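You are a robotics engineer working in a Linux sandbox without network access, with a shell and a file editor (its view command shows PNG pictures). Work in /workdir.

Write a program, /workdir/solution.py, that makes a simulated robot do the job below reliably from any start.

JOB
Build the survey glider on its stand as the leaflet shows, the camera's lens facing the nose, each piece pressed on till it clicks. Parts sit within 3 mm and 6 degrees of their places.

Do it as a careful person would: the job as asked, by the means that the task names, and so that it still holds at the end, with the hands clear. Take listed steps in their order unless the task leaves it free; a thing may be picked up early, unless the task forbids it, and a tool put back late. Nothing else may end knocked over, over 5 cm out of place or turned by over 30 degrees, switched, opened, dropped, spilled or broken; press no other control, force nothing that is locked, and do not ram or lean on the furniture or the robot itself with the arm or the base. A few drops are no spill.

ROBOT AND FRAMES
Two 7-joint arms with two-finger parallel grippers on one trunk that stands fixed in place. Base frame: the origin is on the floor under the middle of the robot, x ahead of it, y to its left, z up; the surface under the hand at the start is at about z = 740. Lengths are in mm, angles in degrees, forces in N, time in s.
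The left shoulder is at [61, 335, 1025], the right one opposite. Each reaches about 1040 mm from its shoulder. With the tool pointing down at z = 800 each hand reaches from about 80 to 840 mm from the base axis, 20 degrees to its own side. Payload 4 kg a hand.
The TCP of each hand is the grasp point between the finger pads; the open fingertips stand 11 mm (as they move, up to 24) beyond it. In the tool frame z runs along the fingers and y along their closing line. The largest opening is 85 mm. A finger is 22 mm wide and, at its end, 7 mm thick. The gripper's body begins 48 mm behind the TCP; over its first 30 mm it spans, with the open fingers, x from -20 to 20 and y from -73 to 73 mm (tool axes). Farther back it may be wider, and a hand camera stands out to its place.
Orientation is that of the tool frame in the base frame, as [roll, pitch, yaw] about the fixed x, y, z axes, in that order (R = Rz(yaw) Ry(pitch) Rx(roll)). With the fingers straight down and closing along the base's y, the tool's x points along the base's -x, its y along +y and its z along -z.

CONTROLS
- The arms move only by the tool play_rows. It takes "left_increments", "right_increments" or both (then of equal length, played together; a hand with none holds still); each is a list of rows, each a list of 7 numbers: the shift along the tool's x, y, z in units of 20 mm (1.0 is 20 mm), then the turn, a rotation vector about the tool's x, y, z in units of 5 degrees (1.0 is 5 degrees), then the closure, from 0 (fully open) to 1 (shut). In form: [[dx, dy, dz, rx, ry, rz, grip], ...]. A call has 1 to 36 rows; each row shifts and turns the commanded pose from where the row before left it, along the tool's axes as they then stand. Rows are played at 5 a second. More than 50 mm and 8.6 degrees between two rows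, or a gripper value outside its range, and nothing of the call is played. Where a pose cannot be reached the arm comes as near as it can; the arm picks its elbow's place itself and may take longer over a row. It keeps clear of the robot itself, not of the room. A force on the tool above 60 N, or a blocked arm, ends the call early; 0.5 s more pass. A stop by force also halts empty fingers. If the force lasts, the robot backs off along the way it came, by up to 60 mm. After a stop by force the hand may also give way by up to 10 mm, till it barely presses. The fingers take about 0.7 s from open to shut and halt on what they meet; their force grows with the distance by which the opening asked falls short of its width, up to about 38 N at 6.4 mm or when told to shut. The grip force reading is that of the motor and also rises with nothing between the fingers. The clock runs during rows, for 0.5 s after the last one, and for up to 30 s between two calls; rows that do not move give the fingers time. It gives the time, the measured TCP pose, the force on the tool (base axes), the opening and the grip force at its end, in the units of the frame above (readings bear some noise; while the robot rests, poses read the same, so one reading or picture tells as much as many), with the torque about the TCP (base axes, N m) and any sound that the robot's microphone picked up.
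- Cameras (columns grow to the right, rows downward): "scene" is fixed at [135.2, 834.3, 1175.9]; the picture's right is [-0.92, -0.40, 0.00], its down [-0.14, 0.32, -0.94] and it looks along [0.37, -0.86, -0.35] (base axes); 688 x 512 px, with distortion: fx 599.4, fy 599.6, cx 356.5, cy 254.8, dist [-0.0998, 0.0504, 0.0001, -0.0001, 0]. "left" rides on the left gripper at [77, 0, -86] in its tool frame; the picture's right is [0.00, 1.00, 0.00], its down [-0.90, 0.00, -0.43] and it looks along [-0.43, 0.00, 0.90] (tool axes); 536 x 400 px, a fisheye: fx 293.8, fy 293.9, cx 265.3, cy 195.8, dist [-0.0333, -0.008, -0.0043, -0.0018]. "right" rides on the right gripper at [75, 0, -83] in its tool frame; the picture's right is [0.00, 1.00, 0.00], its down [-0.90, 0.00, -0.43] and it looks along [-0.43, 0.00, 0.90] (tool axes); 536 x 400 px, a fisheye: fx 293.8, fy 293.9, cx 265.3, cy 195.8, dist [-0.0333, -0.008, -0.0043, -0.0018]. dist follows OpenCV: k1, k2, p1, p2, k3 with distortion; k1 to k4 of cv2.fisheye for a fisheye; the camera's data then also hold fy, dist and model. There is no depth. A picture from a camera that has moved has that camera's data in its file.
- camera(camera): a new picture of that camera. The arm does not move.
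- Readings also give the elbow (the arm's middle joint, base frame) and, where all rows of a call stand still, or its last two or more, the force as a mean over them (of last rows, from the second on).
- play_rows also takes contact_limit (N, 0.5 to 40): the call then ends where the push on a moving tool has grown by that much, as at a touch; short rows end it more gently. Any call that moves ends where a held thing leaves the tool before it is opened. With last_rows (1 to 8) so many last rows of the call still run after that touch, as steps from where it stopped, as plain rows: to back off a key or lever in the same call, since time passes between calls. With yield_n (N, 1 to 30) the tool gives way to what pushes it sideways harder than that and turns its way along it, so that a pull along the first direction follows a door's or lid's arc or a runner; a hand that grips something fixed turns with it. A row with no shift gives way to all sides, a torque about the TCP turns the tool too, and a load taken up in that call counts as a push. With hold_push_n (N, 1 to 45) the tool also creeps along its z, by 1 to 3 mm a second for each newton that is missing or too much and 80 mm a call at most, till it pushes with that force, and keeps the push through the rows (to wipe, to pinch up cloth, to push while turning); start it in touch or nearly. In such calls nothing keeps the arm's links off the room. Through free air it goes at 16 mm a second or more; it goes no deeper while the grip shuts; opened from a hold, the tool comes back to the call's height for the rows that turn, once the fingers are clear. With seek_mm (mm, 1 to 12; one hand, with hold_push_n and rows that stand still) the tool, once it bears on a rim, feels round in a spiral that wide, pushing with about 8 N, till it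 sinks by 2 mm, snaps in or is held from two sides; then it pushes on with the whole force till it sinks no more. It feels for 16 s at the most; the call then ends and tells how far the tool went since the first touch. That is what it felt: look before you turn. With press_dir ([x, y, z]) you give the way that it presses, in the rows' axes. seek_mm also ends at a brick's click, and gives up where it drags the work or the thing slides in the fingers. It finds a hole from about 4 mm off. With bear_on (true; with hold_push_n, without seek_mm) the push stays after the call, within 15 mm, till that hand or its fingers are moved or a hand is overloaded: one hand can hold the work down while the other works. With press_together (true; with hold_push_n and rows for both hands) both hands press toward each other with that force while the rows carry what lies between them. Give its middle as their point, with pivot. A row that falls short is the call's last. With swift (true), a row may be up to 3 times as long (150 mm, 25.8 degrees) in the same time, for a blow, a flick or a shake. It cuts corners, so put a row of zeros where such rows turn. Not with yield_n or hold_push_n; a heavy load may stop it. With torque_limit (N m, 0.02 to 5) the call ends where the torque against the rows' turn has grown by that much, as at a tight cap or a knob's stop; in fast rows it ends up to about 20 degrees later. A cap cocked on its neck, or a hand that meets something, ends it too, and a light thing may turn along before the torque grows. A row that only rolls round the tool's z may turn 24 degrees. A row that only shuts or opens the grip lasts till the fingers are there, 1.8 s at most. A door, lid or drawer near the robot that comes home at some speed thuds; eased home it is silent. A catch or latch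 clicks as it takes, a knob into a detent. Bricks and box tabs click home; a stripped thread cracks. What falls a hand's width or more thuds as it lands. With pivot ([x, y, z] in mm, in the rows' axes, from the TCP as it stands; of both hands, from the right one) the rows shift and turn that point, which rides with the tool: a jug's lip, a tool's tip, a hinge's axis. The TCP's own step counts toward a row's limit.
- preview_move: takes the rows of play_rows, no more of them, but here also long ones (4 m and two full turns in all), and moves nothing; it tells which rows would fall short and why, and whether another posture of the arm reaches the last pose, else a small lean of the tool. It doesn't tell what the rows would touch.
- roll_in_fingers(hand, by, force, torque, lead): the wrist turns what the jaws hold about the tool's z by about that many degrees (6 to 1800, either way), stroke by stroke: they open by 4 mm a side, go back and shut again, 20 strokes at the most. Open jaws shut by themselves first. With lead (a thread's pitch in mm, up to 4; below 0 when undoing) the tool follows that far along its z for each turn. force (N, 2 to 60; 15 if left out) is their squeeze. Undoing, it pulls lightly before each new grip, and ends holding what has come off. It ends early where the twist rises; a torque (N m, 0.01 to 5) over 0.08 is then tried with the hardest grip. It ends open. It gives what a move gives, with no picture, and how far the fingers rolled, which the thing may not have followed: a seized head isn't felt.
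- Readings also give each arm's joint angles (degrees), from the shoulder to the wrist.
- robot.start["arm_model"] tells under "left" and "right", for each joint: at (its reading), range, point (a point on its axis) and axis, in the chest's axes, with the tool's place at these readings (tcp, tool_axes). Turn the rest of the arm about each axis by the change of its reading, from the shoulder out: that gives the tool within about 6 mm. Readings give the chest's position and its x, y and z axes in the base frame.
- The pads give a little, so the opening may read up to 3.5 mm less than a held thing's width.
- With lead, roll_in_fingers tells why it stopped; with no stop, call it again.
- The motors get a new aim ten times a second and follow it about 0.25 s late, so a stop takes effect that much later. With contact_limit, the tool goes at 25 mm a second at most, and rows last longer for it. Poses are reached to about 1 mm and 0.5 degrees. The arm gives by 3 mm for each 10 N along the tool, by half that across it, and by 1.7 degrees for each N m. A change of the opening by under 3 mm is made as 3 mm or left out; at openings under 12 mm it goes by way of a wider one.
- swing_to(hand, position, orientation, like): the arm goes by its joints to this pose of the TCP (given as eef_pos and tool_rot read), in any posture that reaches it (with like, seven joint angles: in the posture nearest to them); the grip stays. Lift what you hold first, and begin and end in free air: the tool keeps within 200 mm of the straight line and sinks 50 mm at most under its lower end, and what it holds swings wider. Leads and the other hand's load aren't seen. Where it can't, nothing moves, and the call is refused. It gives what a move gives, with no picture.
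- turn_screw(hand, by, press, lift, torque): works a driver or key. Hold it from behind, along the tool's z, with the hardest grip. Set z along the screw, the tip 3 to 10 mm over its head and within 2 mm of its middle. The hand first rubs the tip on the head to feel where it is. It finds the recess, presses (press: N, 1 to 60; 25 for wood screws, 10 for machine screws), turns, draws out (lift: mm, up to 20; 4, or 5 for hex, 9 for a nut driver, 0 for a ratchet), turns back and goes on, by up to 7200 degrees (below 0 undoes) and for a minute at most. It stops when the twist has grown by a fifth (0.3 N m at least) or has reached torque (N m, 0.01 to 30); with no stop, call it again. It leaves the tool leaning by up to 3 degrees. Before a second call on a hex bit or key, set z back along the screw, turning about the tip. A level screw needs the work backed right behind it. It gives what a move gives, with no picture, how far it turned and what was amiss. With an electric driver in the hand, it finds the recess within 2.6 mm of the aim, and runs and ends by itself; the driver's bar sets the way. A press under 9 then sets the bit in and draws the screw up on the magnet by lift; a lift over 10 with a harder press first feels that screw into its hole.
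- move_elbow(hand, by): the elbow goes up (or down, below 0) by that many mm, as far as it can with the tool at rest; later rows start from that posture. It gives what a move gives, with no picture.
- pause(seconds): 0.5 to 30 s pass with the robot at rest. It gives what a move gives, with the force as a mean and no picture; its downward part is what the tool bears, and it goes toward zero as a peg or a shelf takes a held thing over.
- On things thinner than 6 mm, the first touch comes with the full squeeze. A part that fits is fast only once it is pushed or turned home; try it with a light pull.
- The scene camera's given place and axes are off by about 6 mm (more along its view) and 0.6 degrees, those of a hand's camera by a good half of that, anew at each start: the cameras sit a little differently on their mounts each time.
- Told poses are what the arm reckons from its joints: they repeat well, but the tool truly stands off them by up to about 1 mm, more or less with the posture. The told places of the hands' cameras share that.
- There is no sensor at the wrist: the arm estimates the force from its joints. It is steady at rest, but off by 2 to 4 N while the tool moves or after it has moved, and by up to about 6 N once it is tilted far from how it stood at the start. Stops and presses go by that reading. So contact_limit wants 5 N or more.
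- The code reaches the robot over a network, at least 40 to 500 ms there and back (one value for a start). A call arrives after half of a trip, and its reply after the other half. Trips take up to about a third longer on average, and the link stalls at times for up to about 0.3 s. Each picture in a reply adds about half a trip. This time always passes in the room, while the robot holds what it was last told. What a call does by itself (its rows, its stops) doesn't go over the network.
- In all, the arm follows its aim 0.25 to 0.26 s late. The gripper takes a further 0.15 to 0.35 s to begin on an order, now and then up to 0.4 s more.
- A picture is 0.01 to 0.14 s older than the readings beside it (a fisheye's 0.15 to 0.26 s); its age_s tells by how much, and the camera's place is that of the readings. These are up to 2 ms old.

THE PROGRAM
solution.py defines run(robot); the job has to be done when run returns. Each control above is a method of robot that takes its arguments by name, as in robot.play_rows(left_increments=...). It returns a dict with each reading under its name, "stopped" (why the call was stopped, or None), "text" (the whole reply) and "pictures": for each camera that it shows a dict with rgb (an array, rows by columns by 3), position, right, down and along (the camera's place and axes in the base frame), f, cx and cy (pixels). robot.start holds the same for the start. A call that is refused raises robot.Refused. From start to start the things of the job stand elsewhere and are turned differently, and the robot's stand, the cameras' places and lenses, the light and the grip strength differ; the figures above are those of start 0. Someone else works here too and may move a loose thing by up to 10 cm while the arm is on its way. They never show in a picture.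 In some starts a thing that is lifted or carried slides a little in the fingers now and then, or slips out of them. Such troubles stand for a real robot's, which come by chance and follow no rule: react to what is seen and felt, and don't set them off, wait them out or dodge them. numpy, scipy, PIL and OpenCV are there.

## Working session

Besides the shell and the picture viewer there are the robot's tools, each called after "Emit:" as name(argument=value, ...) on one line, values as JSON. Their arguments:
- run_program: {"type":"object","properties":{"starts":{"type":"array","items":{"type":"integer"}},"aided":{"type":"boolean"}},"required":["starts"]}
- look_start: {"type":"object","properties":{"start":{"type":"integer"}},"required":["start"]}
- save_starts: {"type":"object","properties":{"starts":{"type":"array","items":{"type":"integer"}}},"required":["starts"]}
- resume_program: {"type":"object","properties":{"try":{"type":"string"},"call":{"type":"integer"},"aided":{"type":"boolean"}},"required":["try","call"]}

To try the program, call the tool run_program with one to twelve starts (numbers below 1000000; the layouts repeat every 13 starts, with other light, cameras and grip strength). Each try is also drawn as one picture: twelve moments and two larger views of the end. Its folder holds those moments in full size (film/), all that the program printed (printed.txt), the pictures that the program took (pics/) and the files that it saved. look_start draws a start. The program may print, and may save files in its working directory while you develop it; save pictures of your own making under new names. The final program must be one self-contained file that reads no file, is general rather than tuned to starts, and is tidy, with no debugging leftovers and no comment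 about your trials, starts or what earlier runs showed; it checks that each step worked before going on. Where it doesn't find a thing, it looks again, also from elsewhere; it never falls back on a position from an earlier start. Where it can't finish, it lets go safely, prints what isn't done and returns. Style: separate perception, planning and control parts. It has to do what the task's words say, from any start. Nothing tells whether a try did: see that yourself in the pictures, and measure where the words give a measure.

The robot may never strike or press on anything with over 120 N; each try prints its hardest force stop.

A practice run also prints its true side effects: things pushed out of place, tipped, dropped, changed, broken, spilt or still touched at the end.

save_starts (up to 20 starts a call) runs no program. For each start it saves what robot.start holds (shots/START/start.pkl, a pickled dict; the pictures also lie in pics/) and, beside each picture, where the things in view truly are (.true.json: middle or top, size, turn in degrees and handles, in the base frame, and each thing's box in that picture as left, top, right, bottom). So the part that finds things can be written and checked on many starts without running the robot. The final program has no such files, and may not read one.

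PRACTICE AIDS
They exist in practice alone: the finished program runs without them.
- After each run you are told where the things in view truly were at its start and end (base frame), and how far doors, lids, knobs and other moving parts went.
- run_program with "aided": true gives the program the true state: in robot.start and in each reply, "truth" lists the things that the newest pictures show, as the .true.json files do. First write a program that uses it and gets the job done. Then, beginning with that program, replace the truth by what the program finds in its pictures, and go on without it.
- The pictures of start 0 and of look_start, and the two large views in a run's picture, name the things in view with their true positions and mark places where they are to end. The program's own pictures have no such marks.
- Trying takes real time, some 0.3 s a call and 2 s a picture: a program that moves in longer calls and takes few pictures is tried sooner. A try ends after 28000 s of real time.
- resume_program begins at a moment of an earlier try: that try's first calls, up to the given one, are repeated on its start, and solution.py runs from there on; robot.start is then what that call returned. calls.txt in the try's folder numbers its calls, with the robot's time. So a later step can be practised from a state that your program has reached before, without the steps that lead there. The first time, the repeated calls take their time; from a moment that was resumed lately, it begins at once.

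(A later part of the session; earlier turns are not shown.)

```bash
cd /workdir; ls; wc -l src/*.py; ls dev; ls -d */ | head -50
```

```text
dev
pics
runs
shots
solution.py
src
start0
v
   193 src/a_geometry.py
   277 src/b_models.py
   238 src/c2_search.py
    89 src/c3_measure.py
   291 src/c_vision.py
   114 src/d_arms.py
   432 src/e_plan.py
   157 src/f_control.py
   505 src/g_job.py
  2296 total
ba.py
ba_show.py
base.py
build.py
cal1.py
cal2.py
cal3.py
cam.py
cl.py
cmp.py
colstat.py
crops.py
dbg1.py
dbg2.py
depth.py
det1.py
det2.py
elb.py
exp9.py
exp_drop.py
fb.py
find1.py
gaps.py
grip1.py
held1.py
hooks.py
hover.py
lay.py
lg.py
ov.py
plan1.py
plan2.py
pm.py
prof1.py
replay.py
rest1.py
rest2.py
sheet.py
snd.py
st.py
sub.py
sup.py
surv.py
tools.py
views.py
wid.py
dev/
pics/
runs/
shots/
src/
start0/
v/
```

```bash
cd /workdir; cat src/a_geometry.py src/b_models.py
```

```text
"""Builds the survey glider on its stand.

Every piece is found in the hand cameras by fitting a model of its outline, picked up, passed to the
other hand if it lies on its side, lined up over its seat under both cameras and pressed on till it
clicks. Lengths are in mm, angles in degrees, forces in N; a pose is a 4 x 4 matrix.
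"""
import contextlib
import copy
import functools
import heapq
import itertools
import re
from dataclasses import dataclass, field, replace

import cv2
import numpy as np
from scipy.linalg import block_diag
from scipy.spatial import ConvexHull
from scipy.spatial.transform import Rotation

# ======================================================================================================
# Geometry
# ======================================================================================================

X, Y, Z = np.eye(3)


def unit(v):
    v = np.asarray(v, float)
    return v / np.maximum(np.linalg.norm(v, axis=-1, keepdims=True), 1e-12)


def pose(rotation=np.eye(3), at=(0, 0, 0)):
    matrix = np.eye(4)
    matrix[:3, :3], matrix[:3, 3] = rotation, at
    return matrix


def shift(v):
    return pose(at=v)


def turn(vector, about=(0, 0, 0)):
    """The turn by a rotation vector (degrees) about a point."""
    rotation = Rotation.from_rotvec(np.radians(vector)).as_matrix()
    return pose(rotation, np.asarray(about, float) - rotation @ about)


def turn_between(a, b):
    """The rotation vector (degrees, base axes) that takes the axes of pose a to those of pose b."""
    return np.degrees(Rotation.from_matrix(b[:3, :3] @ a[:3, :3].T).as_rotvec())


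def frame(y, z, at=(0, 0, 0)):
    """The pose with this z axis, and with its y axis as near to y as can be."""
    z = unit(z)
    x = unit(np.cross(y, z))
    return pose(np.column_stack([x, np.cross(z, x), z]), at)


def inverse(matrix):
    return pose(matrix[:3, :3].T, -matrix[:3, :3].T @ matrix[:3, 3])


def apply(matrix, points):
    return np.asarray(points, float) @ matrix[:3, :3].T + matrix[:3, 3]


def angle(a, b):
    return float(np.degrees(np.arccos(np.clip(unit(a) @ unit(b), -1, 1))))


def apart(a, b, point=(0, 0, 0)):
    """How far two poses of a thing differ: the distance at one of its points, and the angle."""
    return float(np.linalg.norm(apply(a, point) - apply(b, point))), float(np.linalg.norm(turn_between(a, b)))


def offset(a, b, point=(0, 0, 0)):
    """The shift of a point and the turn that lead from one pose of a thing to another."""
    return np.r_[apply(b, point) - apply(a, point), turn_between(a, b)]


def ramp(value, low, high):
    return np.clip((value - low) / (high - low), 0, 1)


class Solid:
    """A convex piece of one colour, with its face planes and with points sampled along its edges."""

    def __init__(self, colour, corners, spacing=2.0):
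        self.colour, self.corners = colour, np.asarray(corners, float)
        hull = ConvexHull(self.corners)
        self.planes = np.unique(hull.equations.round(6), axis=0)
        self.centre = (self.corners.min(0) + self.corners.max(0)) / 2
        self.radius = np.linalg.norm(self.corners - self.centre, axis=1).max()
        face, slot = np.nonzero(hull.neighbors > np.arange(len(hull.neighbors))[:, None])
        sides = np.stack([hull.equations[face, :3], hull.equations[hull.neighbors[face, slot], :3]], 1)
        ends = np.stack([hull.simplices[face, (slot + 1) % 3], hull.simplices[face, (slot + 2) % 3]], 1)
        bent = (sides[:, 0] * sides[:, 1]).sum(1) < 0.99999
        sides, ends = sides[bent], ends[bent]
        lengths = np.linalg.norm(self.corners[ends[:, 1]] - self.corners[ends[:, 0]], axis=1)
        counts = np.maximum(1, np.round(lengths / spacing)).astype(int)
        edge = np.repeat(np.arange(len(ends)), counts)
        self.ends, self.sides = ends[edge], sides[edge]
        self.share = np.concatenate([(np.arange(n) + 0.5) / n for n in counts])[:, None]
        span = self.corners[self.ends[:, 1]] - self.corners[self.ends[:, 0]]
        self.points = self.corners[self.ends[:, 0]] + self.share * span
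        self.steps = span / counts[edge, None]
        self.skin = np.vstack([self.corners, self.points])

    def distance(self, points):
        """Signed distance of points; too small rather than too large beside an edge."""
        return (points @ self.planes[:, :3].T + self.planes[:, 3]).max(-1)

    def entry(self, eye, rays):
        """How far each unit ray from the eye goes till it enters; infinite where it misses."""
        result = np.full(len(rays), np.inf)
        offset = self.centre - eye
        near = np.nonzero(offset @ offset - (rays @ offset) ** 2 < self.radius ** 2)[0]
        if len(near):
            slope = rays[near] @ self.planes[:, :3].T
            depth = -(self.planes[:, :3] @ eye + self.planes[:, 3]) / np.where(slope == 0, 1e-12, slope)
            enter = np.where(slope < 0, depth, -np.inf).max(1)
            leave = np.where(slope >= 0, depth, np.inf).min(1)
            result[near] = np.where((enter < leave) & (enter > 0), enter, np.inf)
        return result


class Shape:
    """A rigid thing made of convex solids. The first solid has the thing's main colour."""

    def __init__(self, solids):
        self.solids = solids
        self.corners = np.vstack([solid.corners for solid in solids])
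        self.centre = (self.corners.min(0) + self.corners.max(0)) / 2
        self.radius = np.linalg.norm(self.corners - self.centre, axis=1).max()
        self.centres = np.array([solid.centre for solid in solids])
        self.radii = np.array([solid.radius for solid in solids])


def gap(shape, place, others, limit=15.0):
    """The clearance, up to limit, between a placed shape and a list of (shape, pose); below 0 in overlap."""
    best = limit
    for other, other_place in others:
        there = inverse(other_place) @ place
        centres = apply(there, shape.centres)
        loose = np.linalg.norm(centres[:, None] - other.centres, axis=2) - shape.radii[:, None] - other.radii
        back = inverse(there)
        for i, j in zip(*np.nonzero(loose < best)):
            a, b = shape.solids[i], other.solids[j]
            if b.distance(centres[i]) - a.radius > best or a.distance(apply(back, b.centre)) - b.radius > best:
                continue
            for solid, points in ((b, apply(there, a.skin)), (a, apply(back, b.skin))):
                points = points[((points - solid.centre) ** 2).sum(1) < (solid.radius + max(best, 0)) ** 2]
                if len(points):
                    best = min(best, solid.distance(points).min())
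    return float(best)


def first_hit(eye, rays, things):
    """How far each unit ray from the eye goes till it meets one of some (shape, pose); infinite where it misses."""
    return np.min([np.full(len(rays), np.inf)] + [solid.entry(apply(inverse(place), eye), rays @ place[:3, :3])
                                                  for shape, place in things for solid in shape.solids], 0)


def circle(radius, centre=(0, 0), sides=24):
    around = np.linspace(0, 2 * np.pi, sides, endpoint=False)
    return np.column_stack([np.cos(around), np.sin(around)]) * radius + centre


def rounded(half_x, half_y, radius, sides=16):
    """The outline of a rectangle with round corners."""
    return np.vstack([circle(radius, (sx * (half_x - radius), sy * (half_y - radius)), sides)
                      for sx in (-1, 1) for sy in (-1, 1)])


def stack(*layers):
    """The corners of (outline, height) layers."""
    return np.vstack([np.column_stack([outline, np.full(len(outline), z)]) for outline, z in layers])


def prism(outline, bottom, top):
    return stack((outline, bottom), (outline, top))


def box(xs, ys, zs):
    return np.array(list(itertools.product(xs, ys, zs)), float)


def lathe(profile, centre=(0, 0), sides=24):
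    """The corners of a round thing with a profile of (radius, height)."""
    return stack(*[(circle(radius, centre, sides), z) for radius, z in profile])


# ======================================================================================================
# Models: the gripper, the workplace and the kit
# ======================================================================================================

TABLE_TOP, BOARD_TOP = 740.0, 748.6
FULL_OPENING = 85.0


def fingertip(opening):
    """How far the fingertips stand beyond the TCP."""
    return np.sqrt(57.49 ** 2 - (opening / 2 - 5.6) ** 2) - 33.2


def plate(outline, half_thickness):
    """The corners of an outline in y and z, given a thickness along x."""
    return prism(np.array(outline, float), -half_thickness, half_thickness)[:, [2, 0, 1]]


def gripper(opening):
    """A hand with its camera and wrist, in the tool frame."""
    return gripper_at(round(min(max(opening, 0), FULL_OPENING)))


@functools.lru_cache(None)
def gripper_at(opening):
    h, tip = opening / 2, fingertip(opening)
    knee = (55 + 7 * np.sqrt(opening / FULL_OPENING), -70 - 24 * opening / FULL_OPENING)
    finger = [plate([(h, tip), (h + 7, tip), (h + 7, tip - 37.5), (h, tip - 37.5)], 11),
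              plate([(h + 7, tip - 2), (h + 10, tip - 3), (h + 15, tip - 37), (h + 7, tip - 37)], 8),
              plate([(h + 1, tip - 38), (h + 16, tip - 37), (h + 30, tip - 52), (h + 1, tip - 52)], 14),
              plate(np.vstack([circle(6.5, (h + 7, tip - 45), 8), circle(7, (13, -84), 8)]), 19.5),
              plate(np.vstack([circle(7, (h + 26, tip - 57), 8), circle(7, knee, 8), [(24, -96)]]), 14)]
    body = [stack((rounded(28, 32, 5, 4), -72), (circle(38, sides=12), -92), (circle(40, sides=12), -140)),
            prism(circle(48, sides=12), -350, -135),
            box((-54, -30), (-22, 22), (-120, -80)),
            box((30, 84), (-47, 47), (-165, -133))]
    camera = [box((30, 68), (-8, 8), (-122, -98)),
              apply(shift((82, 0, -97)) @ turn((0, -25.5, 0)), box((-16, 16), (-16, 16), (-16, 8)))]
    pieces = finger + [corners * [1, -1, 1] for corners in finger] + body + camera
    return Shape([Solid("dark", corners, 3 if i < 10 else 12) for i, corners in enumerate(pieces)])


def fingers(opening):
    """What a hand's own camera sees of it."""
    return Shape(gripper(opening).solids[:11])


PADS = Shape([Solid("dark", box((-10, 10), (side * 42.5, side * 49.6), (-26.6, 10.9))) for side in (-1, 1)])


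def hub(bottom=0.0, top=19.2):
    """A piece with round ends that goes over two pins."""
    return prism(np.vstack([circle(9.3, (10, 0)), circle(9.3, (-10, 0))]), bottom, top)


def aerofoil(y, front, back, top):
    chord = back - front
    return [(front, y, 2.4), (front, y, 0.55 * top + 0.5), (front + 0.15 * chord, y, top), (front + 0.4 * chord, y, top),
            (back, y, 3.4), (back, y, 2.4), (front + 0.35 * chord, y, 0)]


def pin(colour, length):
    shaft = lathe([(5.6, 0.2), (5.9, 0.6), (5.9, length - 0.6), (5.6, length - 0.2)])
    return [Solid(colour, shaft), Solid(colour, lathe([(5.9, 17.4), (7.3, 19), (7.3, 20.6), (5.9, 22.2)]))]


def wing(side, tip_colour, lug):
    tip = [(x, y, z) for y in (186.1, 190.3) for x, z in ((12, 0), (-25.3, 0), (-10.1, 26.6), (-28.3, 26.6))]
    pieces = [("white", aerofoil(25.7, 27, -27.8, 9) + aerofoil(186.1, 12, -25.3, 7.4)),
              ("white", box((-19, 19), (10, 25.7), (0, 19.2))), ("white", hub(*lug)),
              ("white", box((-14, 14), (5, 11), lug)), (tip_colour, tip)]
    return [Solid(colour, np.multiply(corners, [1, side, 1])) for colour, corners in pieces]


def beam():
    nose = [(x, y * side) for x, y in ((110, 9.3), (120, 6.8), (126, 4.4), (129.6, 0.8)) for side in (-1, 1)]
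    rings = [Solid("blue", prism(circle(8.9, (x, 0)), 18, 19.1)) for x in (40, 20, -60, -80)]
    return [Solid("red", prism(np.vstack([circle(9.3, (-100, 0)), nose]), 0, 19)), *rings]


def stand():
    posts = [Solid("grey", prism(circle(8.7, (x, 0)), 9, 49.8)) for x in (-100, 100)]
    pegs = [Solid(None, lathe([(6, 49.8), (6, 66), (4.5, 67.6)], (x, 0))) for x in (-100, 100)]
    return [Solid("grey", prism(rounded(121.6, 37.2, 8.6), 0.4, 9.2), 3), *posts, *pegs]


def tailplane():
    blade = np.array(aerofoil(8, 17.4, -19.1, 7) + aerofoil(72.3, -2, -24.3, 7))
    return [Solid("white", hub()), Solid("white", blade), Solid("white", blade * [1, -1, 1])]


def fin():
    blade = [(x, y, z) for y in (-2.7, 2.7) for x, z in ((18.6, 19.2), (-18.7, 19.2), (-10.2, 69.7), (-29.9, 69.7))]
    return [Solid("red", hub(0, 20)), Solid("red", blade)]


def canopy():
    layers = ((1, 0), (1, 10), (0.97, 17.8), (0.85, 23), (0.62, 26.7), (0.28, 28.7))
    return [Solid("teal", stack(*[(circle(size, sides=32) * [19.6, 11.6], z) for size, z in layers]))]


def pod():
    body = stack((rounded(14, 12.9, 2), 0.4), (rounded(14, 12.9, 2), 28), (rounded(12.9, 11.8, 2), 29.1))
    return [Solid("yellow", body), Solid("dark", plate(circle(7.6, (0, 18.2)), 3.75) + [17.75, 0, 0]),
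            Solid("dark", prism(circle(6.5), 0.35, 1))]


BOARD = Shape([Solid("board", box((-145.3, 145.3), (-385.5, 385.5), (-0.1, 0)), 8)])
GROUND = Shape([Solid(None, box((-150, 150), (-390, 390), (-60, 0)), 10),
                Solid(None, box((-400, 900), (-900, 900), (-60, TABLE_TOP - BOARD_TOP)), 500)])
BOARD_EDGE = Shape([Solid(None, box((-151, 151), (-391, 391), (-60, -1.5)), 10)])
RACK = Shape([Solid("wood", box((-125.8, -99), (-315.8, -115.2), (0, 12.4)), 3)])
LEAFLET = Shape([Solid("white", [(x, y, z) for y in (-210, 210) for x, z in ((0, 8), (2, 8), (148, 265), (150, 265))], 8),
                 Solid(None, [(x, y, z) for y in (-210, 210) for x, z in ((3, 0), (150, 262), (195, 0))], 40)])


SHIFTING, PASSING, PRESSING = range(3)


@dataclass(eq=False)
class Grip:
    """A way to hold a piece, in the piece's frame: the closing line, the way the fingers point and the spot
    between their tips. use is the most that the grip is good for."""
    use: int
    closing: np.ndarray
    pointing: np.ndarray
    tips: tuple
    width: float
    cost: float = 0.0


@dataclass(eq=False)
class Grasp:
    """A grip made definite: tool is the TCP's pose in the piece's frame. Twins of one grasp share their family."""
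    grip: Grip
    tool: np.ndarray
    cost: float
    family: tuple


@dataclass(eq=False)
class Kind:
    """A kind of piece. Its x axis points to the glider's nose, z up, and the origin is under its hole or holes.

    ups are the ways up it can lie, the usual one first; twins are the turns that leave it the same, and mix_ups
    the rotation vectors that leave it looking nearly so.
    """
    name: str
    shape: Shape
    ups: list
    grips: list
    twins: list = field(default_factory=lambda: [np.eye(4)])
    count: int = 1
    mix_ups: list = ()

    @property
    def colour(self):
        return self.shape.solids[0].colour

    @property
    def fair_support(self):
        """The share of its outline that a fit finds at least, in a close view. Black shows least."""
        return 0.42 if self.colour == "dark" else 0.52

    def grasps(self):
        """Each grip on each twin, with the camera on either side, straight and leaning about the closing line."""
        found = {}
        for grip, lean, half, twin in itertools.product(self.grips, (0, 10, -10, 20, -20), (0, 180), self.twins):
            tips = frame(grip.closing, grip.pointing, grip.tips) @ shift(-Z * 11 * abs(np.sin(np.radians(lean))))
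            tool = twin @ tips @ turn(Z * half) @ turn(Y * lean) @ shift(-Z * fingertip(grip.width))
            grasp = Grasp(grip, tool, grip.cost + abs(lean) / 30, (grip, lean, half))
            found.setdefault(tuple(tool.round(2).ravel()), grasp)
        return list(found.values())

    def way_up(self, direction):
        """Of the ways up that it can lie, the one nearest to a direction in its own frame."""
        ups = [twin[:3, :3] @ unit(up) for up in self.ups for twin in self.twins]
        return min(ups, key=lambda up: angle(up, direction))

    def resting(self, up):
        """The pose that puts the piece this way up on z = 0, with its middle over the origin."""
        up = unit(up)
        place = turn(unit(np.cross(up, Z) + 1e-9 * X) * angle(up, Z))
        middle = apply(place, self.shape.centre)
        return shift((-middle[0], -middle[1], -apply(place, self.shape.corners)[:, 2].min())) @ place


def spins(count, flip_about=None):
    """Equal turns about z; with flip_about, also those after a turn end over end about that height."""
    turns = [turn(Z * 360 * i / count) for i in range(count)]
    return turns if flip_about is None else turns + [t @ turn(Y * 180, Z * flip_about) for t in turns]


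def from_sides(use, closing, x, depth, z, width, cost=0.0):
    """The grips from the left and from the right whose tips reach that far beyond the piece's middle plane."""
    return [Grip(use, closing, side * Y, (x, side * depth, z), width, cost) for side in (-1, 1)]


def beam_grips():
    grips = [Grip(PRESSING, Y, -Z, (x, 0, 4), 18.6, cost) for x, cost in ((5, 0), (-15, 0.3), (25, 0.3))]
    for x in (-45, 60):
        grips += [Grip(PASSING, Y, -Z, (x, 0, 4), 18.6), Grip(PASSING, Y, Z, (x, 0, 15), 18.6),
                  *from_sides(PASSING, Z, x, 5.5, 9.5, 19)]
    return grips


def wing_grips(side, tips):
    return [Grip(PRESSING, X, -Z, (0, side * 5, tips), 38.6), Grip(PRESSING, X, -Z, (0, side * 10, tips), 38.6, 0.4),
            Grip(SHIFTING, X, -Z, (-2.5, side * 75, 0), 50, 2), Grip(PASSING, X, Z, (-2.5, side * 75, 12), 50)]


def pin_grips(length):
    return [Grip(PRESSING, Y, -Z, (0, 0, 24), 11.8), Grip(PRESSING, Y, -Z, (4, 0, 24), 11.8, 0.3),
            Grip(PASSING, X, -Y, (0, -4.5, 5), 11.8), Grip(PASSING, X, -Y, (0, -4.5, 1), 11.8, 0.3),
            Grip(PASSING, Y, Z, (0, 0, 16.5), 11.8),
            *[Grip(SHIFTING, X, -Y, (0, -4.5, z), 11.8) for z in (34, length - 5)],
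            *[Grip(SHIFTING, Z, -Y, (x, -4, length / 2), length, 0.3 + abs(x) / 8) for x in (0, 8, -8)]]


STAND = Kind("stand", Shape(stand()), [Z], [], spins(2))
BEAM = Kind("beam", Shape(beam()), [Z, Y, -Y, -Z], beam_grips(), mix_ups=[90 * X, 180 * X, 270 * X])
GREEN_WING = Kind("green-tipped wing", Shape(wing(-1, "green", (0, 9.8))), [Z, (0, -0.04, -1)], wing_grips(-1, 4))
RED_WING = Kind("red-tipped wing", Shape(wing(1, "red", (9.8, 19.6))), [Z, (0, 0.04, -1)], wing_grips(1, 11.5))
TAILPLANE = Kind("tailplane", Shape(tailplane()), [Z, (0, 0.24, -1), (0, -0.24, -1)],
                 [Grip(PRESSING, Y, -Z, (0, 0, 9.5), 18.6), Grip(PRESSING, X, -Z, (0, 0, 4), 38.6, 1.2),
                  Grip(PASSING, X, Z, (0, 0, 14), 38.6)], mix_ups=[180 * X])
FIN = Kind("fin", Shape(fin()), [(0, 1, -0.125), (0, -1, -0.125), Z],
           [Grip(PRESSING, Y, -Z, (0, 0, 5), 18.6), Grip(PRESSING, Y, -Z, (-3, 0, 21.5), 5.4, 0.3),
            *from_sides(PASSING, X, 0, 6.5, 7, 38.6), *from_sides(SHIFTING, Z, -12, 3, 34.8, 69.7, 0.5)])
CLAMP = Kind("wing clamp", Shape([Solid("orange", hub())]), [Z, Y],
             [Grip(PRESSING, Y, -Z, (0, 0, 4), 18.6), Grip(PRESSING, X, -Z, (0, 0, 4), 38.6, 1.2),
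              Grip(PASSING, X, -Y, (0, -6, 6), 38.6), Grip(SHIFTING, Z, -Y, (0, -6, 9.6), 19.2)], spins(2, 9.6))
POD = Kind("camera pod", Shape(pod()), [Z, Y, -Y, X, -Z],
           [Grip(PRESSING, Y, -Z, (0, 0, 5), 25.8), Grip(PRESSING, Y, -Z, (0, 0, 15), 25.8, 0.6),
            Grip(SHIFTING, X, -Z, (3.75, 0, 8), 35.5), Grip(PASSING, X, Z, (3.75, 0, 24), 35.5),
            Grip(PASSING, Y, Z, (0, 0, 10), 25.8, 0.5), Grip(PASSING, Y, -X, (-9, 0, -1), 25.8),
            Grip(SHIFTING, Z, -X, (-9, 0, 14.7), 28.7), *from_sides(PASSING, X, 3.75, 7, 12, 35.5),
            *from_sides(SHIFTING, Z, 0, 8, 14.7, 28.7)], mix_ups=[90 * X, 180 * X, 270 * X, 90 * Z, 180 * Z, 270 * Z])
CANOPY = Kind("canopy", Shape(canopy()), [(0, 1, -0.05), Z, -Z],
              [Grip(PRESSING, Y, -Z, (0, 0, 3), 23.2), Grip(PRESSING, Y, -Z, (0, 0, 7), 23.2, 0.3),
               Grip(PASSING, X, -Y, (0, -7, 7), 39.2), Grip(SHIFTING, Z, -Y, (0, -7, 14.3), 28.7, 0.5),
               Grip(PASSING, X, Z, (0, 0, 17), 39.2)], spins(2))
LONG_PIN = Kind("long pin", Shape(pin("blue", 59.6)), [(0, 1, -0.038), Z, -Z], pin_grips(59.6), spins(4), 4, [180 * Y])
SHORT_PIN = Kind("short pin", Shape(pin("dark", 39.6)), [Y, Z], pin_grips(39.6), spins(4, 19.8), 2)
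KINDS = [STAND, GREEN_WING, RED_WING, TAILPLANE, BEAM, FIN, CLAMP, POD, CANOPY, LONG_PIN, SHORT_PIN]


@dataclass(eq=False)
class Step:
    """A line of the leaflet: a piece, its seat in the beam's frame and how far it slides on to get there.

    aside is how far to the left it is held on the way, to keep it off the edge of its neighbour.
    """
    name: str
    kind: Kind
    seat: tuple
    stroke: float
    aside: float = 0.0


def hole(number, height=0.0):
    return 100.0 - 20 * number, 0.0, height


POST_HEIGHT = 50.3
STEPS = [Step("beam on the stand", BEAM, hole(5), 17.6),
         *[Step(f"long pin in hole {n}", LONG_PIN, hole(n), 20) for n in (3, 4, 8, 9)],
         *[Step(f"short pin in hole {n}", SHORT_PIN, hole(n), 20) for n in (1, 6)],
         Step("green-tipped wing", GREEN_WING, hole(3.5, 20), 40),
         Step("red-tipped wing", RED_WING, hole(3.5, 20), 30, 0.6),
         Step("wing clamp", CLAMP, hole(3.5, 40), 20),
         Step("tailplane", TAILPLANE, hole(8.5, 20), 40),
         Step("fin", FIN, hole(8.5, 40), 20),
         Step("canopy", CANOPY, hole(1, 20), 20),
         Step("camera pod", POD, hole(6, 20), 20)]
```

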